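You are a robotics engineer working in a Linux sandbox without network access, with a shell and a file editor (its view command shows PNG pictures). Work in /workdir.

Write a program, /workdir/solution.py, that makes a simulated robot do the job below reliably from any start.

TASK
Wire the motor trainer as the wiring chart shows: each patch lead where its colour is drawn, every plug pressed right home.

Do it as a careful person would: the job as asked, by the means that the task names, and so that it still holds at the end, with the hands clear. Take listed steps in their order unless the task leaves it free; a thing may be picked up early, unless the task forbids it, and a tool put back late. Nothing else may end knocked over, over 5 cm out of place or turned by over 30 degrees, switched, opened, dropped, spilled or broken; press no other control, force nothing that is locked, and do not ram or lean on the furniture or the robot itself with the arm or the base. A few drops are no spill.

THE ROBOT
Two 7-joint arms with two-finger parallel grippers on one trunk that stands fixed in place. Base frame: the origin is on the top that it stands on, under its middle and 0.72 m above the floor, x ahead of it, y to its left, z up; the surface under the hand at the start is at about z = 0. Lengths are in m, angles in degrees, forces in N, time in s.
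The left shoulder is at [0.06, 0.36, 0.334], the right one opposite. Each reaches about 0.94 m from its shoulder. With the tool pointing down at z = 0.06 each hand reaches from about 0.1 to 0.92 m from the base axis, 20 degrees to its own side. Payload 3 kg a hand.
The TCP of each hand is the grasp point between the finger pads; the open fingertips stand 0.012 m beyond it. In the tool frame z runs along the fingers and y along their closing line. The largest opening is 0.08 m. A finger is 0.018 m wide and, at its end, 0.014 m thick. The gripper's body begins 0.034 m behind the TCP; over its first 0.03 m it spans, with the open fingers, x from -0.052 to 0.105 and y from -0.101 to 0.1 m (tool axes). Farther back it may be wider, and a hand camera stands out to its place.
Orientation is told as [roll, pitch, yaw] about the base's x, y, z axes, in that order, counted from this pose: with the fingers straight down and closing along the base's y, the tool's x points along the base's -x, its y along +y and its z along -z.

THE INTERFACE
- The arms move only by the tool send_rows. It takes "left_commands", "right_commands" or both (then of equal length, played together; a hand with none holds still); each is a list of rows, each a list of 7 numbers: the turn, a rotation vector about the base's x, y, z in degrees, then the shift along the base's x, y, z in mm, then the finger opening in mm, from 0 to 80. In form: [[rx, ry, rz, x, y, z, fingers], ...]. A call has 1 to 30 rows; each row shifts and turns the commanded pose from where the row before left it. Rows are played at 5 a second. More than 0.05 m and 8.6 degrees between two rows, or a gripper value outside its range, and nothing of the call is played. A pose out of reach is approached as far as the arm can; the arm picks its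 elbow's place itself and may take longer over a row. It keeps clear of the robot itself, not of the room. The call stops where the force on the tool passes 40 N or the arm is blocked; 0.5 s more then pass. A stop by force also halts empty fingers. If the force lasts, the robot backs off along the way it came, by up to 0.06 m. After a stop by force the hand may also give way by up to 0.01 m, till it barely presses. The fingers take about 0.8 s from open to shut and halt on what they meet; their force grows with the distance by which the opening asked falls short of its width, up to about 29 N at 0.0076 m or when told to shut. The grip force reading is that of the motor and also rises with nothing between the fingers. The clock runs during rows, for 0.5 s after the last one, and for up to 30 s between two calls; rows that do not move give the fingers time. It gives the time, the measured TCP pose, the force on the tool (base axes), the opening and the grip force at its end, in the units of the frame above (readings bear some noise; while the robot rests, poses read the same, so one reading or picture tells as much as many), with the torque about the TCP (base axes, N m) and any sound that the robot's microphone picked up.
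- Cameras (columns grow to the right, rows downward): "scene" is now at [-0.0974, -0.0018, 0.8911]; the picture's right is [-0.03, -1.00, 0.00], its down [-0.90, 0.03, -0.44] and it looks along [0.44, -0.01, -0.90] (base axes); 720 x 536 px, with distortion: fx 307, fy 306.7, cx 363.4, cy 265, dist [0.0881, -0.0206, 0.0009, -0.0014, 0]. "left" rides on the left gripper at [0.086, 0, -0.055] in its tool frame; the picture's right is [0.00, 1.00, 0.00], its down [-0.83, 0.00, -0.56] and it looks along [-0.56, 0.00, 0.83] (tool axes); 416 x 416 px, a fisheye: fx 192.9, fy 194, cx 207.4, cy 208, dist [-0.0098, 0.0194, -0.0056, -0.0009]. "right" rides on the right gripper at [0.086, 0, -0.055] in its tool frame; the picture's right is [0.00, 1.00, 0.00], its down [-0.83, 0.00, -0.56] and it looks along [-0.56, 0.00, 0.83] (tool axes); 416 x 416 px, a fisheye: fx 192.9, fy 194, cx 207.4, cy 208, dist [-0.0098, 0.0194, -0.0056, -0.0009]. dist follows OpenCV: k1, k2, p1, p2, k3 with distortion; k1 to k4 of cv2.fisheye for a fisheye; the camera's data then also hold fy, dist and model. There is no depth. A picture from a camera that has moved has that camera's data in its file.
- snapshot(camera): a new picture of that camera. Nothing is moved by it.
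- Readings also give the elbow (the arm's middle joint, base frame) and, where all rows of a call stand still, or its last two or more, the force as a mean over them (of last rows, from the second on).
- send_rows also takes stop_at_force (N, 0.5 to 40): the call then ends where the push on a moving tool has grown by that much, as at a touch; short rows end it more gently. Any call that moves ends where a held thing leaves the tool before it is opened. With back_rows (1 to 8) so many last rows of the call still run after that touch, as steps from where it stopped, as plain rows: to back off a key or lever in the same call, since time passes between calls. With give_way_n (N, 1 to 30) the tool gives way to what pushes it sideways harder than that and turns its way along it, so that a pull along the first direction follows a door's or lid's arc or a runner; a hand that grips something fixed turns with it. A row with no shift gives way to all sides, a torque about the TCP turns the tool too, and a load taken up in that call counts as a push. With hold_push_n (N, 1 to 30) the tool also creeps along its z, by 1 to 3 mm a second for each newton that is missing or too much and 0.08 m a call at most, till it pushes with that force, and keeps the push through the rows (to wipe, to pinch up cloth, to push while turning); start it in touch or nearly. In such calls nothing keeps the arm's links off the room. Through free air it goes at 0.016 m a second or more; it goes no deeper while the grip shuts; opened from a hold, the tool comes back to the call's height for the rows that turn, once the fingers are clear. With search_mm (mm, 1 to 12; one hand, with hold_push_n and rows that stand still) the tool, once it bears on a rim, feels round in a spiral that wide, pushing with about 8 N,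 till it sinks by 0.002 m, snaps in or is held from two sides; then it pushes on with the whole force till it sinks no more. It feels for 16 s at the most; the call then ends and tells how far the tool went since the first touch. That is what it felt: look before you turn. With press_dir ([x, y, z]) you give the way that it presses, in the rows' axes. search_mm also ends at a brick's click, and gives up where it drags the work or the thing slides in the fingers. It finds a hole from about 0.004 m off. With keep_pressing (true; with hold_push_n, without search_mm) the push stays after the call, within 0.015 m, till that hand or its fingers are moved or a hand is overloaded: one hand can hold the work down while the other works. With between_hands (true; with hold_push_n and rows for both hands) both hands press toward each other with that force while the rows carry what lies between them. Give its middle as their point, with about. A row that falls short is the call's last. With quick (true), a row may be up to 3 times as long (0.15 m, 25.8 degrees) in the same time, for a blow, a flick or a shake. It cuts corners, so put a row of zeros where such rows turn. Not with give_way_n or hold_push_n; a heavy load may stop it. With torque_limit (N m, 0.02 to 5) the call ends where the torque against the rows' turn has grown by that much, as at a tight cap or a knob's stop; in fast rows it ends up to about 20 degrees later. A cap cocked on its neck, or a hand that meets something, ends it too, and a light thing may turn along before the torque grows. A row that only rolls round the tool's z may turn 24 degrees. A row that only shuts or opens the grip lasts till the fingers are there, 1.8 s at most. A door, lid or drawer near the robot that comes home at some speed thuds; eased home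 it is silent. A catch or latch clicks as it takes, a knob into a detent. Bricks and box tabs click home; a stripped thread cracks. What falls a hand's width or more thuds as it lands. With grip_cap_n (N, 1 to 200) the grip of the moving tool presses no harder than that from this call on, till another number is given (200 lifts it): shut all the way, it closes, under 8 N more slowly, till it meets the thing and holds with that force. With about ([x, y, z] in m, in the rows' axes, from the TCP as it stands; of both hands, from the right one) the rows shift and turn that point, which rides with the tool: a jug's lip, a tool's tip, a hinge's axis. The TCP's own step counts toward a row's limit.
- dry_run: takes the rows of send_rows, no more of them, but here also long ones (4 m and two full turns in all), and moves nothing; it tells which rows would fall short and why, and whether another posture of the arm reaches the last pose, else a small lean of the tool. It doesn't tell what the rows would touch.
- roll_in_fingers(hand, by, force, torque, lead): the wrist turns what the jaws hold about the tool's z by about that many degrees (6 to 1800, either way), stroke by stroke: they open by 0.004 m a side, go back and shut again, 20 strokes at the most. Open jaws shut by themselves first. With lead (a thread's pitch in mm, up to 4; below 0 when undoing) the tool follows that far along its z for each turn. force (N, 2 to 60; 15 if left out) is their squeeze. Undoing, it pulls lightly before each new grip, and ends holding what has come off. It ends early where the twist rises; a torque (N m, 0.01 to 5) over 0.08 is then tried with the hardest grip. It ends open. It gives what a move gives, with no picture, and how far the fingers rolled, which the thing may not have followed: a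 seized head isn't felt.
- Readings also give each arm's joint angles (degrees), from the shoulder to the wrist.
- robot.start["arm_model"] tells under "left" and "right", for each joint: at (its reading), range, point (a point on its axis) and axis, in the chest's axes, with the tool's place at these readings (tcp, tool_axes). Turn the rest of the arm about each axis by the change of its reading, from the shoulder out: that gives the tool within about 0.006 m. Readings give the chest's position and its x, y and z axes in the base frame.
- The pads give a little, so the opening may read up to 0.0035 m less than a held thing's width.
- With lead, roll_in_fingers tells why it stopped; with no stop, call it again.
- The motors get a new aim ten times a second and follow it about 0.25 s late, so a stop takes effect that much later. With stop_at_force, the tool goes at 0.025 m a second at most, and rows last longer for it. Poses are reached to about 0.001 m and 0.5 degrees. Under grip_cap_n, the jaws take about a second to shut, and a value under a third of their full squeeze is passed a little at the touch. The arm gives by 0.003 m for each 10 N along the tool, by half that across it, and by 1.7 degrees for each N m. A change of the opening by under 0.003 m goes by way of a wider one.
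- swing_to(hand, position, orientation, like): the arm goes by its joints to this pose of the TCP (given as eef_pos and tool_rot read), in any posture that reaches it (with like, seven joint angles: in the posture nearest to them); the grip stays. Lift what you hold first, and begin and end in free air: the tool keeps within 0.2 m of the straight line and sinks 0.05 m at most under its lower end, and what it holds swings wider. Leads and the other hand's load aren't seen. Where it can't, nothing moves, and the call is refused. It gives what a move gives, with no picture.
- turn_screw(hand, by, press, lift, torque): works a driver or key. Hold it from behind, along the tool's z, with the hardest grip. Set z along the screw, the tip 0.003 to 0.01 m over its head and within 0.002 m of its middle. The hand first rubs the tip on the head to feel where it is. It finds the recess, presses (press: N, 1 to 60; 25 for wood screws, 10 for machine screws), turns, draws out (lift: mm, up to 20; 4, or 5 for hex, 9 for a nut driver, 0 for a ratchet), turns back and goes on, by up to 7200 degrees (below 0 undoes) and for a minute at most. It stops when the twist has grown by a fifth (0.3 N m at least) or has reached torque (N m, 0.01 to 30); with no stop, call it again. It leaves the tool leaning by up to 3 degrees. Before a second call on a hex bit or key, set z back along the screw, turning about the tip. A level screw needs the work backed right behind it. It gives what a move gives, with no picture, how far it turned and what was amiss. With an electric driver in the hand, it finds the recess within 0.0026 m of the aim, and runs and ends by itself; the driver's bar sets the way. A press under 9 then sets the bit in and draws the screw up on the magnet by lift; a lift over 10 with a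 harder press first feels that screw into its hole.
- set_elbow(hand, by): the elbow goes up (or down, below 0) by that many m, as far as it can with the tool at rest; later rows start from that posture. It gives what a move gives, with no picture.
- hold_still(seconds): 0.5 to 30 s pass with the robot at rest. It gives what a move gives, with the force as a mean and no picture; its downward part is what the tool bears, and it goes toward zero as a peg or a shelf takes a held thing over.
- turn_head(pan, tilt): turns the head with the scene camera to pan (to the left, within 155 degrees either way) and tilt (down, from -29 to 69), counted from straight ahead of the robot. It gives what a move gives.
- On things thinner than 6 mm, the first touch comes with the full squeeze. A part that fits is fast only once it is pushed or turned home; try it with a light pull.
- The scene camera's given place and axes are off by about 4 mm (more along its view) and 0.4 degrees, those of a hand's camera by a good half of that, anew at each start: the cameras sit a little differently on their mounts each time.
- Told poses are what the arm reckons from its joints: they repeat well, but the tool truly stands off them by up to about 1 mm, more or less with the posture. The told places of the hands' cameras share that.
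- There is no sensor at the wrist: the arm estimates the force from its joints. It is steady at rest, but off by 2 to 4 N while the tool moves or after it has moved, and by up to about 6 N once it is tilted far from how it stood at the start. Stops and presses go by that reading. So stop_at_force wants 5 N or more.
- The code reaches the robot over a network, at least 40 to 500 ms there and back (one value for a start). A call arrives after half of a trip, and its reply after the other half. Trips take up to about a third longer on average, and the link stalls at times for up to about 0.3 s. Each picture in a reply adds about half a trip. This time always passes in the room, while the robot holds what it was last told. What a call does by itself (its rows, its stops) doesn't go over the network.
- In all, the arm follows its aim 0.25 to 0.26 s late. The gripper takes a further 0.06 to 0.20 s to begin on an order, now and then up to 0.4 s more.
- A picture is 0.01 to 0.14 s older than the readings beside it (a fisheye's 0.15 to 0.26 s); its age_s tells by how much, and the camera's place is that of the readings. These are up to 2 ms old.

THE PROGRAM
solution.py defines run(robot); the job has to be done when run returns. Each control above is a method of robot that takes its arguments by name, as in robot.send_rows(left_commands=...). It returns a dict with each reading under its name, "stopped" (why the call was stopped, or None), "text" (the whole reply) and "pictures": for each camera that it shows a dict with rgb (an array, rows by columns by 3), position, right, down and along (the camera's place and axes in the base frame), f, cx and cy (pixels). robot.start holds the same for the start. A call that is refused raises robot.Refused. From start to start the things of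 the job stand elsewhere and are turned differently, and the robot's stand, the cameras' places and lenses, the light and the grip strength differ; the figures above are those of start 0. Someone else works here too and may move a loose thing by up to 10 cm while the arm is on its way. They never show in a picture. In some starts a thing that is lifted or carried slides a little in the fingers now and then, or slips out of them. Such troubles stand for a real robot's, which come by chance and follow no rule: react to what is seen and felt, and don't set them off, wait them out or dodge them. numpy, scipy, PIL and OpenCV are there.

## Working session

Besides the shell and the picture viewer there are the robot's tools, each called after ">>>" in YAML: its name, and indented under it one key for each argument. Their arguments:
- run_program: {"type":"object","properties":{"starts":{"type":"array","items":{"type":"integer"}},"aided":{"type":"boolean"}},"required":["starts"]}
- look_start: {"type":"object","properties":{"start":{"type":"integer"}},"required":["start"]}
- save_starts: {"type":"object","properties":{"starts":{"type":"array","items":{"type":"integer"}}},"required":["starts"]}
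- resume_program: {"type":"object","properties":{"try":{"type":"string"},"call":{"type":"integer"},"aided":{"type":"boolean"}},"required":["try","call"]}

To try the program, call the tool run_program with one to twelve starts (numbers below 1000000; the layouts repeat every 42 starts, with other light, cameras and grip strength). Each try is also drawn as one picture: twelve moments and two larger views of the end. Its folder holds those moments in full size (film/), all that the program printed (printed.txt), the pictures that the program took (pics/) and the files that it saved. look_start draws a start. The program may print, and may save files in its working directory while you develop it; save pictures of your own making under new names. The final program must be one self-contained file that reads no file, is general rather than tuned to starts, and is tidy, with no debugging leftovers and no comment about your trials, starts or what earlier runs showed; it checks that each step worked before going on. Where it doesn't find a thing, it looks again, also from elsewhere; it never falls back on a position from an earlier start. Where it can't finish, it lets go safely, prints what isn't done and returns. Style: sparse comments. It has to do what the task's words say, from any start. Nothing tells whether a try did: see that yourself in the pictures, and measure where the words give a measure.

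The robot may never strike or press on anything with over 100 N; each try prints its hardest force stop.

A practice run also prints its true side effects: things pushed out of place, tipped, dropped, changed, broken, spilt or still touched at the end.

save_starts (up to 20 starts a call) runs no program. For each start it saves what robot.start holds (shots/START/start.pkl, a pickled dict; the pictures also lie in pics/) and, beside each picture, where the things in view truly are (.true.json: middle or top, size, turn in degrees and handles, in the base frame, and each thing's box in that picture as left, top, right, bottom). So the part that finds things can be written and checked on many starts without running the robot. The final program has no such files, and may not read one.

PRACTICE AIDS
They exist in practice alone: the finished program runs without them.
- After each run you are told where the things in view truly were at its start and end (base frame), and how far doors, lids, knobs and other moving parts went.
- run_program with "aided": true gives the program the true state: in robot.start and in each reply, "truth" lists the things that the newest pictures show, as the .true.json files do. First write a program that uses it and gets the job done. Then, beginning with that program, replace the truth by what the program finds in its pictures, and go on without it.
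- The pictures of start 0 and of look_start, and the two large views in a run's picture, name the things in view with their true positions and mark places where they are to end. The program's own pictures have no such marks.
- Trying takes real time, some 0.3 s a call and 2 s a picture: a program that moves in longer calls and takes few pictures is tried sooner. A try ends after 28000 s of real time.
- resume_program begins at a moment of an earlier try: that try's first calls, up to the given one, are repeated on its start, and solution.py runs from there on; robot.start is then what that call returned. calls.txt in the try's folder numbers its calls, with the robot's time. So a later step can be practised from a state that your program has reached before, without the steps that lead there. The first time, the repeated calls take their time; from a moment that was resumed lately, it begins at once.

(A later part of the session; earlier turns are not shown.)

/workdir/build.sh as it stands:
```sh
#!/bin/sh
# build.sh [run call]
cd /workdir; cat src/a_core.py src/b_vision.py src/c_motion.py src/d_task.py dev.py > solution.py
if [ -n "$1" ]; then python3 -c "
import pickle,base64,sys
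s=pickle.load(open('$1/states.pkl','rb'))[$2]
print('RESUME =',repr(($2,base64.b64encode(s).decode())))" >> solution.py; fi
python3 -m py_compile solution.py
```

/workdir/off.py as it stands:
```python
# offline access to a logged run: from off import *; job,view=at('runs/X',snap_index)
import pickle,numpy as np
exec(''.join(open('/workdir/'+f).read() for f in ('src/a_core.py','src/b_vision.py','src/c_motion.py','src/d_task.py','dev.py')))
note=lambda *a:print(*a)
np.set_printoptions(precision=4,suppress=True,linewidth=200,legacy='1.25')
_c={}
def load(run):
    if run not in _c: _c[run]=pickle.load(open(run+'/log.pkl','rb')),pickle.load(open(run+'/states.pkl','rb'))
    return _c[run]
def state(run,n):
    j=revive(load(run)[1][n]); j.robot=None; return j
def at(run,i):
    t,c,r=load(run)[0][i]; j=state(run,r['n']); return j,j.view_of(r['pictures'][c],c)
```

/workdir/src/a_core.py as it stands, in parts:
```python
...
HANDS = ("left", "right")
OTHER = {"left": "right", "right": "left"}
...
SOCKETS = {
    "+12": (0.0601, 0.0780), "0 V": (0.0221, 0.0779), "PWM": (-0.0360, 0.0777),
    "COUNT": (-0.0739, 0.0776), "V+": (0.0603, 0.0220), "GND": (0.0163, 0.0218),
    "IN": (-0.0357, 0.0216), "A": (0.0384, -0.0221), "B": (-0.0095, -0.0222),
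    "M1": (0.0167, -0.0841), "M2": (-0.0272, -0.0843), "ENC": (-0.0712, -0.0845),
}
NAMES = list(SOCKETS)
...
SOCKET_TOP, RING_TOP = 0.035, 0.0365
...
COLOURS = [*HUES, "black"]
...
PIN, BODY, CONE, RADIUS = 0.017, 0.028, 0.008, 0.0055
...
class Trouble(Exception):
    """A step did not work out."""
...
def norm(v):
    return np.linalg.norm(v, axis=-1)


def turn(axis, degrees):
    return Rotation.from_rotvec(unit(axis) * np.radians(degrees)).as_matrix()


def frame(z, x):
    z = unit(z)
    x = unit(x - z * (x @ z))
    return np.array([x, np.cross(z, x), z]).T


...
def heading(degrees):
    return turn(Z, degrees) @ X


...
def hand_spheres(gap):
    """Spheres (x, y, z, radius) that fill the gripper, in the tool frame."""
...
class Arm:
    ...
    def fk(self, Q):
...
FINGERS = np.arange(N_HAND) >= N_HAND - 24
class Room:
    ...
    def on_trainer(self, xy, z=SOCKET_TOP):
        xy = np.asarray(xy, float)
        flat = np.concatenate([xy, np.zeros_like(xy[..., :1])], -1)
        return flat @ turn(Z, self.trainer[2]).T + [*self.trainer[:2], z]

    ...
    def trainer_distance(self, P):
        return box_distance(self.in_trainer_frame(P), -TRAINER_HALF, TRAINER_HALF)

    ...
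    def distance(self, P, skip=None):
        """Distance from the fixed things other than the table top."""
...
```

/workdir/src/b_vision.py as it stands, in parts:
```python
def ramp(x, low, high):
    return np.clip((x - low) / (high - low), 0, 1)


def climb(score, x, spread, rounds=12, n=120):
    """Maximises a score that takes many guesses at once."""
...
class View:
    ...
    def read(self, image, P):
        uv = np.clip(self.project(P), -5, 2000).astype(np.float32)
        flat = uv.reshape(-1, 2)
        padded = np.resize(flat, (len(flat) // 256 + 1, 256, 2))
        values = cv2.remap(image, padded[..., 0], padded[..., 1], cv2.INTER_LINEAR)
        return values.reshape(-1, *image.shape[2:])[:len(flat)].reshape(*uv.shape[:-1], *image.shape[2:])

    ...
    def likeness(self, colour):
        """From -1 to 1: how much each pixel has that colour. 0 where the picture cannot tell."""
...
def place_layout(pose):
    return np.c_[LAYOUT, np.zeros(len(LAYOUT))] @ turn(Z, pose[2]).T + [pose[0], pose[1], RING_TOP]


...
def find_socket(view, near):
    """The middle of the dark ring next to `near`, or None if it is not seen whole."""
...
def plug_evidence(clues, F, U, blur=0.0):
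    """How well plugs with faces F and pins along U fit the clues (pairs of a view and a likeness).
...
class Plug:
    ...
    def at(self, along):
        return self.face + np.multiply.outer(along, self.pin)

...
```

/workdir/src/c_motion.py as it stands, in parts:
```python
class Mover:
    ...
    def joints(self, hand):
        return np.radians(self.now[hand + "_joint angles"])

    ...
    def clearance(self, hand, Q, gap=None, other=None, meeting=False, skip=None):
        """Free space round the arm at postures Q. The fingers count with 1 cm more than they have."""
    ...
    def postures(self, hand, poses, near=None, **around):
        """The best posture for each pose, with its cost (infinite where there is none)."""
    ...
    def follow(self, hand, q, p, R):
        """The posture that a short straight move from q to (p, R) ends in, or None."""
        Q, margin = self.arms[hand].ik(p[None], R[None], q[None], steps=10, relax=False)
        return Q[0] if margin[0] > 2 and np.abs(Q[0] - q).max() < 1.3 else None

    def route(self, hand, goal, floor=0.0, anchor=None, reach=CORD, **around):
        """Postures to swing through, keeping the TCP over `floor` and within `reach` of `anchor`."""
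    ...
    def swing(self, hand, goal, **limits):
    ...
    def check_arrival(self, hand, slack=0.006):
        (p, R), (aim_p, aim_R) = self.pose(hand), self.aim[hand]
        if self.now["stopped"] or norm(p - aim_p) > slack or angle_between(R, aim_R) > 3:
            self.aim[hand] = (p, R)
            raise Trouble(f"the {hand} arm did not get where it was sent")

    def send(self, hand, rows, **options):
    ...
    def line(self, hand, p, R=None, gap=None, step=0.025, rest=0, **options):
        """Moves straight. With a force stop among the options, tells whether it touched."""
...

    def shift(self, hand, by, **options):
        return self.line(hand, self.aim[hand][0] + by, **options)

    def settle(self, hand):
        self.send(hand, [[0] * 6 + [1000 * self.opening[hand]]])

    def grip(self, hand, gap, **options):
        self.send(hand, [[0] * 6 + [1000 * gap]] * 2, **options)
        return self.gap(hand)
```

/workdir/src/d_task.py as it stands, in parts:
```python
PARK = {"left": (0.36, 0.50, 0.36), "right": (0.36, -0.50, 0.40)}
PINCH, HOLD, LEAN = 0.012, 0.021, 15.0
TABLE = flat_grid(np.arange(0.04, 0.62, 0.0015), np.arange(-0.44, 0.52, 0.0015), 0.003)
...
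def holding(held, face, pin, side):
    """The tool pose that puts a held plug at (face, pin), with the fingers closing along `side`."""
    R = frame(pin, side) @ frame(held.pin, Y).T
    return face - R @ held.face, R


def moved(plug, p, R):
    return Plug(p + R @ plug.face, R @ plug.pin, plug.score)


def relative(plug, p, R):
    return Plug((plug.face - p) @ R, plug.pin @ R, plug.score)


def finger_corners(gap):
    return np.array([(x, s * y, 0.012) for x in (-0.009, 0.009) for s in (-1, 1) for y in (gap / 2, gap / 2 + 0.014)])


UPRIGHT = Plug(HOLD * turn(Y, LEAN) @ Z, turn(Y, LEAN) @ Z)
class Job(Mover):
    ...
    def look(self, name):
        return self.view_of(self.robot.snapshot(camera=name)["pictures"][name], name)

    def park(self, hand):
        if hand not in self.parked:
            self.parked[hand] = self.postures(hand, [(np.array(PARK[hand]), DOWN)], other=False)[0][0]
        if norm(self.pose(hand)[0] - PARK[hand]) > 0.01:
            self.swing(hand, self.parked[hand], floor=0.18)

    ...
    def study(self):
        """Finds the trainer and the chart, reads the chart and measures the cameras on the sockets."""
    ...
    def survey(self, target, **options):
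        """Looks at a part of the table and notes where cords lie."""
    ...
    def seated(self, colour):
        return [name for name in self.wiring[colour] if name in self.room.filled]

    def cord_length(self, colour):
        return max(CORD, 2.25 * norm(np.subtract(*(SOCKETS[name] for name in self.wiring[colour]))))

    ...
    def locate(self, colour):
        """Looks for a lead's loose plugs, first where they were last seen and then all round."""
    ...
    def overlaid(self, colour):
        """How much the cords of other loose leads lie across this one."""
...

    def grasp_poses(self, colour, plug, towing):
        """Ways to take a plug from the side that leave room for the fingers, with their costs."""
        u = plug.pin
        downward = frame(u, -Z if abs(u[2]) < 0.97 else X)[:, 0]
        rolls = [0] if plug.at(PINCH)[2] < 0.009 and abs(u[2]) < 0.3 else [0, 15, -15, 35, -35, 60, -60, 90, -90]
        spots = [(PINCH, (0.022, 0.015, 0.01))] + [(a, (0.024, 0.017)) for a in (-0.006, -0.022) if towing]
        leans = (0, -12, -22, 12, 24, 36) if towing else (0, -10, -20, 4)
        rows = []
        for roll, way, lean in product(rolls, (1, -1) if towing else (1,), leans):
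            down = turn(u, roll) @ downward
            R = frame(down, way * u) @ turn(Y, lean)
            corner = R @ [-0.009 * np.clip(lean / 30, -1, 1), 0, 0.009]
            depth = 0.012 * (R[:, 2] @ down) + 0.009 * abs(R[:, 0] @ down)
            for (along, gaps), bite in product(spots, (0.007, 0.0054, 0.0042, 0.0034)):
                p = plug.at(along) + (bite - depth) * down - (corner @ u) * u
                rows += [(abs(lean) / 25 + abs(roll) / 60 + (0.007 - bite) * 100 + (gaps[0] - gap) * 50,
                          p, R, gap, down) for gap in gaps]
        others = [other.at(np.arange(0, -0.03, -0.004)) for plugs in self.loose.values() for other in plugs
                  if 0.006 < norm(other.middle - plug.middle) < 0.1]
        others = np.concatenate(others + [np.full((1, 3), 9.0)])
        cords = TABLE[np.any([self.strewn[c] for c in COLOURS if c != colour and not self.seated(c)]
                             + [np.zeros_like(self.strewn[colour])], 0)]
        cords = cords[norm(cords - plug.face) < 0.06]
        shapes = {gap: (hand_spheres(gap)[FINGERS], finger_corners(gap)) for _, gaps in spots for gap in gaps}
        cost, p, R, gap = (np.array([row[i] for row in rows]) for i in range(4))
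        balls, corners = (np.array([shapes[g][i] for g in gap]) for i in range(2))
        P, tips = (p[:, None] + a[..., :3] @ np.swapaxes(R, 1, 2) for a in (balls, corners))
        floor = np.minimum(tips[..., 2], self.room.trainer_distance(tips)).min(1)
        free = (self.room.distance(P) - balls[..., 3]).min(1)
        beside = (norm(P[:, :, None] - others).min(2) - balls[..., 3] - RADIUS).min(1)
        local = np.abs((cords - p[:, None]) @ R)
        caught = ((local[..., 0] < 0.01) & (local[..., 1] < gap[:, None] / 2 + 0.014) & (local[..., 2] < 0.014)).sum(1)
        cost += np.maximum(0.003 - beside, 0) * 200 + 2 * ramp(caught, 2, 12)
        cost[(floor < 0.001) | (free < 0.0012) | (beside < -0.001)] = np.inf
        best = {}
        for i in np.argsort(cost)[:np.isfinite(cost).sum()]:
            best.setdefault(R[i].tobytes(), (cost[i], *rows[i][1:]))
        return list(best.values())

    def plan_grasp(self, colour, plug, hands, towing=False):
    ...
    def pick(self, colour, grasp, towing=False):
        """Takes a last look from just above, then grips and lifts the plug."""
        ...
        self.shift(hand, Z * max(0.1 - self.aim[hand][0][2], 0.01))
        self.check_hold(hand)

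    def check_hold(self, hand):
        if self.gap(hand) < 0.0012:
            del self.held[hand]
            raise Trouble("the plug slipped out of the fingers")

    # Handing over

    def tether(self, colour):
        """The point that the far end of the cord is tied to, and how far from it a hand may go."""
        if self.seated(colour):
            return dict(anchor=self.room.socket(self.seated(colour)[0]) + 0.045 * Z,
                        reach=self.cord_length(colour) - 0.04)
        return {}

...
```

```bash
cd /workdir && python3 - <<'EOF'
s=open('src/d_task.py').read()
a=s.index('    def grasp_poses('); b=s.index('        others = [other.at(')
new='''    def grasp_poses(self, colour, plug, towing):
        """Ways to take a plug from the side that leave room for the fingers, with their costs."""
        u = plug.pin
        downward = frame(u, -Z if abs(u[2]) < 0.97 else X)[:, 0]
        rolls = [0] if plug.at(0.01)[2] < 0.009 else [0, 15, -15, 35, -35, 60, -60, 90, -90]
        if towing:
            styles = list(product((1, -1), (0, -12, -24, -36, 12, 24, 36, 48)))
        else:
            styles = [(1, lean) for lean in (0, -10, -20, -32, 6, 12, 20, 27)] + [(-1, lean) for lean in (-8, -18, -32)]
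        rows = []
        for roll, (way, lean), bite in product(rolls, styles, (0.007, 0.0054, 0.0044, 0.0036, 0.003)):
            down = turn(u, roll) @ downward
            c, s = np.cos(np.radians(lean)), np.sin(np.radians(lean))
            R = frame(c * down + s * u, way * u)
            lowest = plug.face + (bite - 0.012 * c - 0.009 * abs(s)) * down
            spots = [(0.003 + 0.009 * c - 0.012 * s + (bite + RADIUS) * max(s / c, 0), (0.022, 0.015, 0.01))]
            spots += [(along - 0.009 * s, (0.024, 0.017)) for along in (-0.006, -0.02) if towing]
            cost = abs(lean) / 25 + abs(roll) / 60 + (0.007 - bite) * 100 + (0 if towing or way > 0 else 0.5)
            rows += [(cost + (gaps[0] - gap) * 50 + 0.4 * (towing and along > 0), lowest + along * u, R, gap, down)
                     for along, gaps in spots for gap in gaps]
'''
s=s[:a]+new+s[b:]
s=s.replace("shapes = {gap: (hand_spheres(gap)[FINGERS], finger_corners(gap)) for _, gaps in spots for gap in gaps}","shapes = {gap: (hand_spheres(gap)[FINGERS], finger_corners(gap)) for gap in {row[3] for row in rows}}")
s=s.replace("floor < 0.001)","floor < 0.0007)")
open('src/d_task.py','w').write(s)
EOF
(python3 t4.py 0 20 > /tmp/a.txt & python3 t4.py 20 40 > /tmp/b.txt; wait); cat /tmp/a.txt /tmp/b.txt | sed 's/ | ora//' 
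```

```text
0 red r1.5 r1.5 | yel r3.1 [towr 0.19,0.27] | gre r1.6 r1.7 | blu l1.4 l1.5 | bla r1.8 r1.6 1
1 red r2.1 r2.0 | yel r2.0 r1.7 | gre l1.5 l1.4 | blu l1.8 l1.4 | bla [towr 0.18,0.27] r1.9 1
2 red r1.5 r1.4 | yel l1.3 l1.4 | gre r1.3 r1.3 | blu [NONE 0.34,-0.13] l1.6 | bla r1.5 r1.8 1
3 red r1.5 r1.5 | yel r2.7 r2.7 | gre l1.4 l1.4 | blu l1.5 l1.6 | bla r2.0 r2.0 0
4 red r1.5 r1.5 | yel l2.8 r2.5 | gre l1.6 l1.6 | blu l1.7 l1.3 | bla l1.4 l1.6 0
5 red r1.6 r1.6 | yel l1.7 l1.8 | gre l1.4 l1.5 | blu l1.4 l1.6 | bla r1.9 r2.0 0
6 red r1.5 r1.4 | yel l1.9 l2.2 | gre r1.2 l1.5 | blu l1.4 l1.4 | bla r2.6 r2.2 1
7 red r1.8 r1.9 | yel [towr 0.15,0.24] r1.9 | gre l1.9 l1.9 | blu l1.7 l1.8 | bla r1.7 r1.6 0
8 red l1.9 l2.2 | yel [towr 0.21,0.33] [towl 0.19,0.31] | gre l1.3 l2.0 | blu [towl 0.14,-0.03] l2.5 | bla r1.5 r1.6 1
9 red r1.9 r1.9 | yel r2.1 l2.0 | gre l2.0 l2.1 | blu l1.8 l1.8 | bla [towr 0.14,0.26] [towr 0.13,0.24] 1
10 red r1.7 r1.6 | yel r2.3 r2.1 | gre r1.4 r1.5 | blu l1.6 l1.4 | bla r1.6 r1.6 0
11 red l1.5 [NONE 0.38,0.18] | yel r2.0 r1.9 | gre l1.4 l1.4 | blu l1.3 l1.4 | bla r2.3 r1.6 0
12 red r1.5 r1.5 | yel l1.8 l1.8 | gre l1.4 l1.5 | blu l1.9 l1.9 | bla r1.8 r1.5 0
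13 red l1.6 l2.0 | yel r1.6 r1.7 | gre r1.7 r1.7 | blu l1.8 l2.0 | bla r1.7 r2.0 0
14 red r1.5 r1.2 | yel r3.2 r2.6 | gre r1.3 r1.5 | blu l1.3 l1.4 | bla r1.7 r1.6 0
15 red r1.5 r1.4 | yel [towr 0.21,0.33] r3.2 | gre l1.5 l1.4 | blu l1.6 l1.5 | bla l1.8 l1.6 1
16 red r1.6 [NONE 0.28,0.22] | yel [towl 0.21,0.36] [towr 0.21,0.33] | gre l1.6 l1.7 | blu r1.7 r1.3 | bla [towr 0.14,0.26] r2.4 1
17 red r2.3 r1.5 | yel l2.1 l2.5 | gre l1.4 l1.4 | blu r1.5 r1.6 | bla r3.2 r3.0 0
18 red r1.7 r2.1 | yel r1.6 r1.6 | gre r1.6 r1.8 | blu l1.6 l1.6 | bla r2.1 r1.5 0
19 red r1.6 r1.6 | yel [towl 0.20,0.31] r1.8 | gre l1.3 l2.8 | blu l2.1 l2.2 | bla l1.8 r1.8 1
20 red r1.7 r1.7 | yel l2.8 r2.3 | gre l1.5 l1.4 | blu r2.1 l2.1 | bla r1.7 r1.5 0
21 red r1.7 l1.8 | yel l1.7 l1.7 | gre l1.5 l1.6 | blu l2.2 l1.6 | bla r1.7 r1.6 0
22 red r1.7 r1.7 | yel r2.5 r1.7 | gre l1.8 l1.8 | blu l1.5 l1.6 | bla r1.9 r1.7 0
23 red r1.6 r1.5 | yel l1.8 l1.8 | gre r1.7 r1.6 | blu l1.6 l1.6 | bla l1.5 l1.6 0
24 red r1.4 r1.4 | yel l2.0 l2.0 | gre l1.7 l1.3 | blu l1.4 l1.6 | bla [towl 0.20,0.28] r1.7 1
25 red l1.5 l1.4 | yel r2.6 r2.6 | gre l1.5 l1.7 | blu l1.5 l1.6 | bla r1.6 r1.5 0
26 red r2.1 r2.6 | yel r1.9 l1.9 | gre l1.6 l1.7 | blu r1.4 r1.4 | bla r2.0 r1.5 0
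27 red [NONE 0.12,0.24] [towr 0.13,0.21] | yel r2.9 r2.4 | gre [NONE 0.08,-0.10] [towr 0.09,-0.13] | blu [towr 0.11,0.04] [NONE 0.11,0.01] | bla r3.0 r1.4 1
28 red r1.2 r1.5 | yel r2.5 r2.5 | gre l1.9 l1.8 | blu r1.5 r1.4 | bla r2.5 r1.7 0
29 red r1.4 r1.4 | yel r2.8 r2.6 | gre r1.6 r1.5 | blu l2.0 l2.6 | bla r1.5 r1.5 0
30 red r2.1 [towr 0.13,0.07] | yel r2.9 r3.2 | gre l1.5 l1.4 | blu [towl 0.13,-0.06] [towl 0.11,-0.09] | bla [towr 0.11,0.22] r2.0 1
31 red r1.5 r1.5 | yel r3.0 r1.7 | gre l1.6 r1.8 | blu l1.6 l2.1 | bla r2.2 r2.0 0
32 red r1.5 l1.6 | yel r2.2 r1.7 | gre l1.8 l1.9 | blu [NONE 0.30,-0.13] l1.5 | bla r1.8 r1.7 0
33 red r1.5 r1.4 | yel l2.5 r2.5 | gre r2.1 l1.8 | blu l1.7 l1.8 | bla r1.6 r1.5 0
34 red l1.5 l1.6 | yel l1.7 l1.6 | gre l1.5 l2.1 | blu l1.2 l1.3 | bla r2.5 r1.6 0
35 red r2.6 r2.1 | yel r2.2 r2.1 | gre l1.5 l1.6 | blu l1.6 l1.6 | bla l1.7 l1.9 0
36 red r1.7 r1.9 | yel r2.3 r2.0 | gre l1.5 l1.6 | blu l1.5 l1.3 | bla r1.4 r1.5 1
37 red r1.4 r1.5 | yel [towl 0.20,0.31] r2.8 | gre l1.6 l1.8 | blu l2.0 l1.8 | bla r2.2 r2.1 1
38 red r1.8 r1.7 | yel l2.5 r2.9 | gre l2.0 l2.0 | blu [towr 0.14,0.01] [towl 0.13,-0.02] | bla r2.0 r2.0 1
39 red r1.5 r1.6 | yel [towr 0.14,0.27] r3.0 | gre l1.4 l1.7 | blu l2.2 l1.6 | bla r1.8 r1.7 0
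```

```bash
cd /workdir
python3 - <<'EOF'
s=open('src/d_task.py').read()
a=s.index('    # Handing over')
new='''    # Laying down

    def tether(self, colour):
        """The point that the far end of the cord is tied to, and how far from it a hand may go."""
        if self.seated(colour):
            return dict(anchor=self.room.socket(self.seated(colour)[0]) + 0.045 * Z,
                        reach=self.cord_length(colour) - 0.04)
        return {}

    def good_places(self, colour, places, hands=HANDS):
        """Of pairs of a cost and a lying plug, the plugs that are clear of things and easy to take, best first."""
        cords = np.any([self.strewn[c] for c in COLOURS if c != colour], 0)
        free = cv2.distanceTransform((~cords).astype(np.uint8), cv2.DIST_L2, 3) * 0.0015
        ranked = []
        for cost, plug in places:
            P = plug.at(np.arange(0.03, -0.05, -0.01))
            if (P[:, :2] > (0.17, -0.36)).all() and (P[:, :2] < (0.5, 0.4)).all() and self.room.distance(P).min() > 0.035:
                i, j = np.round((P - TABLE[0, 0])[:, :2] / 0.0015).astype(int).T
                ranked.append((cost + 3 * ramp(free[i, j], 0.035, 0.005).mean(), plug))
        rated = []
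        for cost, plug in sorted(ranked, key=lambda pair: pair[0])[:40]:
            grasp = self.plan_grasp(colour, plug, hands) if len(rated) < 8 else None
            if grasp:
                rated.append((cost + 0.5 * grasp.cost, plug))
        return [plug for _, plug in sorted(rated, key=lambda pair: pair[0])]

    def put_down(self, colour, hand):
        """Lays the held plug where it is easy to take by its pin."""
        held, tether = self.held[hand], self.tether(colour)
        here = moved(held, *self.pose(hand))
        root = tether["anchor"] if tether else self.loose[colour][0].at(-BODY) if self.loose[colour] else here.at(-0.15)
        places = []
        for _ in range(500):
            way = heading(self.rng.uniform(0, 360))
            away = self.rng.uniform(0.1, self.cord_length(colour) - (0.06 if tether else -0.12))
            face, bend = root * [1, 1, 0] + away * way + RADIUS * Z, self.rng.uniform(-60, 60)
            plug = Plug(face, turn(Z, bend) @ way)
            places.append((4 * norm(face - here.face) + (bend / 60) ** 2 + 0.3 * norm(plug.pin - here.pin), plug))
        for place in self.good_places(colour, places):
            side = np.cross(Z, place.pin)
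            poses = [holding(held, place.face, turn(side, dip) @ place.pin, sign * side)
                     for dip in (0, 15, 30, 45, 60) for sign in (1, -1)]
            p, R = next((pose for pose in poses if pose[1][2, 2] < -0.8), min(poses, key=lambda pose: pose[1][2, 2]))
            ends = np.r_[finger_corners(0.02), held.at(np.array([PIN, 0, -BODY]))] @ R.T + p
            p = p + Z * (0.002 - (ends[:, 2] - np.r_[[0] * 8, 0.002, RADIUS, RADIUS]).min())
            (q,), (cost,) = self.postures(hand, [(p, R)], gap=0.02, other=self.parked[OTHER[hand]])
            q = self.follow(hand, q, p + 0.1 * Z, R) if np.isfinite(cost) else None
            if q is not None and self.route(hand, q, floor=0.1, **tether):
                self.swing(hand, q, floor=0.1, **tether)
                self.line(hand, p + 0.015 * Z, R)
                self.line(hand, p, stop_at_force=7)
                self.loose[colour].append(place)
                self.let_go(hand)
                return
        raise Trouble(f"no place to lay the {colour} plug")

    def trail(self, colour, hand, socket, R, q):
        """Lifts the whole lead and lets its other plug down beside the trainer, pin outward."""
        target, length = self.room.socket(socket), self.cord_length(colour) + 0.07
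        before = self.loose[colour][0].face if self.loose[colour] else self.pose(hand)[0]
        places = []
        for yaw, away in product(range(0, 360, 10), np.arange(0.13, length - 0.125, 0.015)):
            plug = Plug(target * [1, 1, 0] + away * heading(yaw) + RADIUS * Z, heading(yaw))
            crowded = sum(ramp(norm(self.room.socket(name) - plug.face * t - target * (1 - t)), 0.04, 0.02)
                          for name in self.room.filled for t in (0.2, 0.4))
            near = ramp(self.room.trainer_distance(plug.at(-BODY - CONE)), 0.08, 0.04)
            places.append((2 * norm(plug.face - before) + 3 * away + near + 0.2 * crowded, plug))
        self.loose[colour] = []
        for place in self.good_places(colour, places):
            tip = place.at(0.01) * [1, 1, 0]
            away = norm((target - tip)[:2])
            arc = [tip - d * place.pin + np.sqrt(length ** 2 - d ** 2) * Z for d in np.linspace(away, 0, 5)]
            arc[-1] = tip + (length + 0.045) * Z
            path = [q]
            for p in arc:
                path.append(self.follow(hand, path[-1], p, R))
                if path[-1] is None:
                    break
            else:
                if self.clearance(hand, np.array(path)).min() > 0.01:
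                    break
        else:
            return
        p0, R0 = self.aim[hand]
        for rise in (0.22, 0.16, 0.1):
            high = self.follow(hand, self.joints(hand), p0 + rise * Z, R0)
            if high is not None and self.clearance(hand, high[None])[0] > 0.01:
                self.shift(hand, rise * Z)
                break
        self.swing(hand, path[-1], floor=0.3)
        self.send(hand, [[0] * 7] * 6)
        self.check_hold(hand)
        self.look("scene")
        self.through(hand, arc[-2::-1], step=0.012)
        self.line(hand, self.arms[hand].fk(q[None])[0][0], step=0.015)
        self.loose[colour] = [place]

    # Handing over

    def taking_pose(self, plug, R, roll, back=0.0):
        """The pose that takes a plug by its body, rolled about it from the side opposite to the tool R."""
        R = frame(plug.pin, turn(plug.pin, roll) @ R[:, 2]) @ turn(Y, -LEAN)
        return plug.at(-HOLD) - back * R[:, 2], R

    def taking_roll(self, giver):
        """Crossed hands pass a plug most exactly, but not every grip leaves room for that."""
        own, other, rooms = hand_spheres(0.012), hand_spheres(0.026), {}
        for roll in (90, 50, 25):
            p, R = self.taking_pose(self.held[giver], np.eye(3), roll)
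            apart = norm((p + other[:, :3] @ R.T)[:, None] - own[:, :3]) - other[:, 3:] - own[:, 3]
            rooms[roll] = min(apart[~FINGERS].min(), apart[:, ~FINGERS].min(), 0.009)
        return max(rooms, key=rooms.get)

    def plan_meeting(self, colour, giver, socket):
        """Postures in which the giver shows the plug's rear end to the other hand."""
        taker, rng, tether = OTHER[giver], self.rng, self.tether(colour)
        length, held, roll = self.cord_length(colour), self.held[giver], self.taking_roll(giver)
        partner = self.loose[colour][0].at(-BODY) if self.loose[colour] else self.pose(giver)[0]
        dip = 44 + 0.5 * np.degrees(np.arcsin(held.pin[2]))
        for _ in range(5):
            options = []
            for _ in range(250):
                face = self.room.socket(socket) + rng.uniform((-0.17, -0.18, 0.095), (0.04, 0.18, 0.17))
                way = turn(Z, (90 if giver == "left" else -90) + rng.uniform(-45, 45))
                way = way @ turn(Y, dip + rng.uniform(-13, 13)) @ turn(X, rng.uniform(-15, 15))
                plug = Plug(face, way[:, 0])
                give = min((holding(held, face, plug.pin, s * way[:, 1]) for s in (1, -1)),
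                           key=lambda pose: pose[1][2, 2])
                sign = rng.choice((1, -1))
                tail = plug.at(-0.07)
                if tether and norm(tail - tether["anchor"]) > length - 0.11:
                    continue
                cost = 0 if tether else 12 * max(norm(tail - partner) - (length - 0.08), 0)
                takes = [self.taking_pose(plug, give[1], sign * angle, back)
                         for angle, back in ((roll, 0), (roll, STANDOFF), (90, STANDOFF))]
                cost += 2 * norm(face - self.room.socket(socket)) + 0.3 * takes[2][1][0, 0]
                options.append((cost, give, takes, sign))
            options = sorted(options, key=lambda option: option[0])[:150]
            options = [options[i] for i in rng.permutation(len(options))[:45]]
            if not options:
                continue
            Q, cost = self.postures(giver, [o[1] for o in options], other=self.parked[taker])
            ok = np.argsort(cost)[:min(np.isfinite(cost).sum(), 30)]
            if not len(ok):
                continue
            Q2, cost2 = self.postures(taker, [options[i][2][0] for i in ok], gap=0.026, other=False)
            total = cost[ok] + cost2 + [options[i][0] for i in ok]
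            for j in np.argsort(total)[:np.isfinite(total).sum()]:
                q, (_, _, takes, sign), path = Q[ok[j]], options[ok[j]], [Q2[j]]
                for pose in takes[1:]:
                    path += [path[-1] if path[-1] is None else self.follow(taker, path[-1], *pose)]
                if path[-1] is not None and self.clearance(taker, np.array(path), 0.026, q, True).min() > 0.008:
                    if self.route(giver, q, floor=0.12, **tether):
                        return q, path[-1], sign * roll
        raise Trouble("no place for the hands to meet")

    def see_in_hand(self, view, colour, hand, spread):
        """Where the plug sits in a hand. The pads keep it in the tool's middle plane."""
        held, (p, R) = self.held[hand], self.pose(hand)
        clues, across = [(view, view.likeness(colour))], np.cross(held.pin, Y)

        def unpack(x):
            U = np.cos(x[:, 2:]) * held.pin + np.sin(x[:, 2:]) * across
            return p + (held.face + x[:, :1] * held.pin + x[:, 1:2] * across) @ R.T, U @ R.T

        def score(x, blur):
            return plug_evidence(clues, *unpack(x), blur)[0] - 0.01 * ((x / spread) ** 2).sum(1)

        x, _ = climb(lambda x: score(x, 0.002), np.zeros(3), spread, 5, 200)
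        x, _ = climb(lambda x: score(x, 0), x, np.divide(spread, 3), 7, 80)
        F, U = unpack(x[None])
        total, most = plug_evidence(clues, F, U)
        note("in hand", x, total[0] / max(most[0], 0.3))
        return Plug(F[0], U[0], total[0] / max(most[0], 0.3))

    def hand_over(self, colour, giver, socket):
        taker = OTHER[giver]
        q, ready, roll = self.plan_meeting(colour, giver, socket)
        self.swing(giver, q, floor=0.12, **self.tether(colour))
        self.check_hold(giver)
        self.grip(taker, 0.026)
        self.swing(taker, ready, floor=0.17)
        self.settle(taker)
        self.check_hold(giver)
        plug = self.see_in_hand(self.look(taker), colour, giver, (0.003, 0.003, 0.25))
        if plug.score < 0.3:
            raise Trouble(f"the {colour} plug is not to be seen in the hand")
        self.held[giver] = relative(plug, *self.pose(giver))
        note("roll", roll)
        if abs(roll) < 90:
            self.line(taker, *self.taking_pose(plug, self.pose(giver)[1], roll, STANDOFF))
        p, R = self.taking_pose(plug, self.pose(giver)[1], roll)
        self.line(taker, p - 0.032 * R[:, 2], R)
        if self.line(taker, p, stop_at_force=8):
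            raise Trouble("the hands met something")
        if not 0.009 < self.grip(taker, 0) < 0.0128:
            raise Trouble(f"the {colour} plug was not taken over")
        self.held[taker] = UPRIGHT
        del self.held[giver]
        self.grip(giver, 0.022)
        self.shift(giver, -0.06 * self.aim[giver][1][:, 2])
        self.park(giver)
        self.check_hold(taker)

    # Plugging in

    def plan_insertion(self, hand, socket):
        """The tool's turn for a socket, and the posture high over it."""
        face = self.room.socket(socket)
        poses = [holding(UPRIGHT, face, -Z, heading(yaw)) for yaw in range(0, 360, 15)]
        around = dict(gap=0.02, other=self.parked[OTHER[hand]], skip=socket)
        Q, cost = self.postures(hand, poses, **around)
        for i in np.argsort(cost)[:np.isfinite(cost).sum()]:
            q = self.follow(hand, Q[i], poses[i][0] + 0.08 * Z, poses[i][1])
            if q is not None:
                return poses[i][1], q
        return None

    def see_socket(self, view, hand, socket):
        """Where the socket is for this arm, going by it and by its free neighbours."""
        places = dict(zip(NAMES, place_layout(self.trainer_for[hand])))
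        total, weights = np.zeros(3), 0.5
        for name, place in places.items():
            away = norm(place - places[socket])
            found = find_socket(view, place) if name not in self.room.filled and away < 0.1 else None
            if found is not None and norm(found - place) < 0.004:
                note("   ring", name, (found - place) * 1000)
                weight = 1 / (1 + away / 0.02)
                total, weights = total + weight * (found - place), weights + weight
        return places[socket] + total / weights - (RING_TOP - SOCKET_TOP) * Z

    def press(self, hand, home):
        """Presses down toward the pose of a plug that is home. Tells how far it stayed short."""
        self.line(hand, home - 0.009 * Z, stop_at_force=15)
        self.snapped |= "snap" in self.now["text"]
        return self.pose(hand)[0][2] - home[2]

    def insert(self, colour, hand, socket):
        plan = self.plan_insertion(hand, socket)
        if plan is None:
            raise Trouble(f"no room over socket {socket}")
        R, q = plan
        if not self.seated(colour):
            self.trail(colour, hand, socket, R, q)
        if norm(self.joints(hand) - q) > 0.3:
            self.swing(hand, q, floor=0.12, **self.tether(colour))
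        self.line(hand, self.room.socket(socket) + (PIN + 0.012) * Z - R @ UPRIGHT.face, R, rest=1)
        self.check_hold(hand)
        view = self.look(hand)
        self.see_in_hand(view, colour, hand, (0.003, 0.0002, 0.003))
        home = self.see_socket(view, hand, socket) - R @ UPRIGHT.face
        note("socket", home + R @ UPRIGHT.face - self.room.socket(socket))
        self.line(hand, home + (PIN + 0.005) * Z)
        self.snapped = False
        short = self.press(hand, home)
        note("short", short, self.snapped)
        if short > 0.01:
            self.send(hand, [[0] * 7] * 3, hold_push_n=14, search_mm=5, press_dir=[0, 0, -1])
            self.snapped |= "snap" in self.now["text"]
            self.aim[hand] = self.pose(hand)
            home = np.r_[self.pose(hand)[0][:2], home[2]]
            short = self.pose(hand)[0][2] - home[2]
        if short < 0.01 and not (self.snapped and short < 0.003):
            short = self.press(hand, home)
        if short > 0.004:
            self.shift(hand, 0.05 * Z)
            raise Trouble(f"the {colour} plug did not go into socket {socket}")
        self.room.filled[socket] = colour
        self.let_go(hand)

    def let_go(self, hand):
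        self.held.pop(hand, None)
        self.aim[hand] = self.pose(hand)
        self.grip(hand, 0.02)
        self.shift(hand, 0.11 * Z, rest=1)
        self.views = [self.look(hand)]

    # The whole job

    def seat_plug(self, colour):
        plugs = self.locate(colour)
        note(colour, [(p.face, p.pin, round(p.score, 2)) for p in plugs])
        if not plugs:
            raise Trouble(f"no loose {colour} plug is to be seen")
        free = [name for name in self.wiring[colour] if name not in self.room.filled]
        socket = max(free, key=lambda name: self.room.trainer_distance(self.room.socket(name) * [1, 1, 0]))
        givers = [hand for hand in HANDS if self.plan_insertion(OTHER[hand], socket)]
        for towing, hands in ((False, givers), (True, HANDS)):
            grasps = [g for g in (self.plan_grasp(colour, plug, hands, towing) for plug in plugs) if g]
            if grasps:
                grasp = min(grasps, key=lambda g: g.cost)
                self.pick(colour, grasp, towing)
                if towing:
                    return self.put_down(colour, grasp.hand)
                self.hand_over(colour, grasp.hand, socket)
                return self.insert(colour, OTHER[grasp.hand], socket)
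        raise Trouble(f"no way to take a {colour} plug")

    def recover(self, colour):
        """Frees the hands after a step has failed."""
        for hand in sorted(HANDS, key=lambda h: h in self.held):
            self.aim[hand] = p, R = self.pose(hand)
            try:
                if hand in self.held and self.gap(hand) > 0.0012:
                    self.put_down(colour, hand)
                elif norm(p - PARK[hand]) > 0.01:
                    self.grip(hand, max(self.gap(hand) + 0.008, 0.02) if self.opening[hand] == 0 else self.opening[hand])
                    self.shift(hand, -0.06 * R[:, 2])
                    self.park(hand)
            except Trouble:
                self.let_go(hand)
        self.held = {}
        self.views = []

    def urgency(self, colour):
        places = [plug.face for plug in self.loose[colour]]
        away = self.room.trainer_distance(np.array(places)).mean() if places else 0.5
        return away + 0.5 * ramp(self.overlaid(colour), 3, 12) - len(self.seated(colour)) + 0.3 * self.failures[colour]

    def work(self):
        self.study()
        note(self.wiring, self.room.trainer, self.room.chart, {c: len(p) for c, p in self.loose.items()})
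        for _ in range(30):
            todo = [colour for colour in COLOURS if len(self.seated(colour)) < 2 and self.failures[colour] < 3]
            if not todo:
                break
            note({c: (self.overlaid(c), round(float(self.urgency(c)), 2)) for c in todo})
            colour = min(todo, key=self.urgency)
            try:
                self.seat_plug(colour)
            except Trouble as trouble:
                print(trouble)
                self.failures[colour] += 1
                self.recover(colour)
        self.views = []
        for _ in range(2):
            self.survey(self.room.on_trainer((0, 0)))
        for hand in HANDS:
            self.park(hand)
        self.look("scene")


def run(robot):
    Job(robot).work()
'''
s=s[:a]+new
s=s.replace("PINCH, HOLD, LEAN = 0.012, 0.021, 15.0","HOLD, LEAN, STANDOFF = 0.021, 15.0, 0.06")
open('src/d_task.py','w').write(s)
s=open('src/c_motion.py').read()
s=s.replace('''    def shift(self''','''    def through(self, hand, points, step):
        """Moves through points without stopping at them."""
        rows, (p, R) = [], self.aim[hand]
        for point in points:
            n = int(np.ceil(norm(point - p) / step))
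            rows += [[0, 0, 0, *(point - p) * 1000 / n, 1000 * self.opening[hand]]] * n
            p = point
        for i in range(0, len(rows), 30):
            if self.send(hand, rows[i:i + 30]):
                break
        self.aim[hand] = (p, R)
        self.check_arrival(hand)

    def shift(self''')
open('src/c_motion.py','w').write(s)
EOF
./build.sh; cat > t5.py <<'EOF'
from off import *
import time
j=state('runs/014_start10',48 if 48 in load('runs/014_start10')[1] else 43)
print(sorted(load('runs/014_start10')[1]))
j=state('runs/014_start10',53)
t=time.time(); print(j.taking_roll('right'), j.plan_meeting('black','right','0 V'),time.time()-t)
EOF
python3 t5.py
```

```text
[3, 6, 9, 12, 15, 19, 22, 25, 28, 32, 36, 39, 43, 53, 63, 70, 75]
90 (array([ 0.3788,  0.3284,  0.5091,  2.3084, -1.6497,  0.4038,  1.613 ]), array([ 0.0691,  0.2147,  0.0658,  2.3873,  1.0344,  1.3179, -1.4247]), -90) 0.21068835258483887
```

```bash
cd /workdir && python3 - <<'EOF'
s=open('src/d_task.py').read()
s=s.replace("socket = max(free, key=lambda name: self.room.trainer_distance(self.room.socket(name) * [1, 1, 0]))","socket = min(free, key=lambda name: norm(self.room.socket(name) - plugs[0].face) - 3 * abs(SOCKETS[name][1]))")
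open('src/d_task.py','w').write(s)
EOF
./build.sh
```

```text
(no output)
```

>>> run_program:
  starts: [10]

```text
start 10: the program ran to its end; ended at 329 s after 214 calls; force stops 0; side effects: blue patch lead a is still touched; blue patch lead is still touched; picture: runs/015_start10/film.png
truly, at the start (base frame, m): red patch lead middle [0.274, 0.161, 0.003]; red banana plug middle [0.213, 0.14, 0.006], turned -107.0 degrees; red banana plug middle [0.204, 0.112, 0.006], turned -107.0 degrees; black patch lead middle [0.322, 0.242, 0.003]; black banana plug middle [0.229, 0.248, 0.006], turned -85.0 degrees; black banana plug middle [0.232, 0.218, 0.006], turned -85.0 degrees; yellow patch lead middle [0.385, 0.367, 0.003]; yellow banana plug middle [0.293, 0.353, 0.006], turned -73.0 degrees; yellow banana plug middle [0.302, 0.325, 0.006], turned -73.0 degrees; blue patch lead middle [0.267, -0.122, 0.003]; blue banana plug middle [0.184, -0.078, 0.006], turned -100.0 degrees; blue banana plug middle [0.179, -0.108, 0.006], turned -100.0 degrees; green patch lead middle [0.485, -0.186, 0.003]; green banana plug middle [0.392, -0.204, 0.006], turned -65.0 degrees; green banana plug middle [0.405, -0.231, 0.006], turned -65.0 degrees; orange patch lead middle [0.321, -0.319, 0.002]
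truly, at the end (base frame, m): red patch lead middle [0.406, 0.089, 0.076]; red banana plug middle [0.425, 0.042, 0.045], turned -77.0 degrees; red banana plug middle [0.425, 0.098, 0.045], turned -55.0 degrees; black patch lead middle [0.385, 0.124, 0.056]; black banana plug middle [0.412, 0.155, 0.042], turned 178.0 degrees; yellow patch lead middle [0.385, 0.367, 0.003]; yellow banana plug middle [0.293, 0.353, 0.006], turned -73.0 degrees; yellow banana plug middle [0.302, 0.325, 0.006], turned -73.0 degrees; blue patch lead middle [0.259, -0.107, 0.106]; blue banana plug middle [0.251, -0.038, 0.166], turned -161.0 degrees; blue banana plug middle [0.173, -0.104, 0.014], turned -65.0 degrees; green patch lead middle [0.485, -0.186, 0.003]; orange patch lead middle [0.321, -0.319, 0.002]; orange banana plug middle [0.207, -0.287, 0.006], turned -98.0 degrees; orange banana plug middle [0.202, -0.317, 0.006], turned -98.0 degrees; wiring chart middle [0.623, 0.05, 0.133], turned -94.0 degrees
the red plug is not to be seen in the hand
the black plug did not go into socket 0 V
no free way for the left arm
2 if "stop_at_force" in options else 0.006)
    ~~~~~~~~~~~~~~~~~~^^^^^^^^^^^^^^^^^^^^^^^^^^^^^^^^^^^^^^^^^^^^^^^^^^^^^^
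  File "solution.py", line 818, in check_arrival
    raise Trouble(f"the {hand} arm did not get where it was sent")
<run_path>.Trouble: the left arm did not get where it was sent
```

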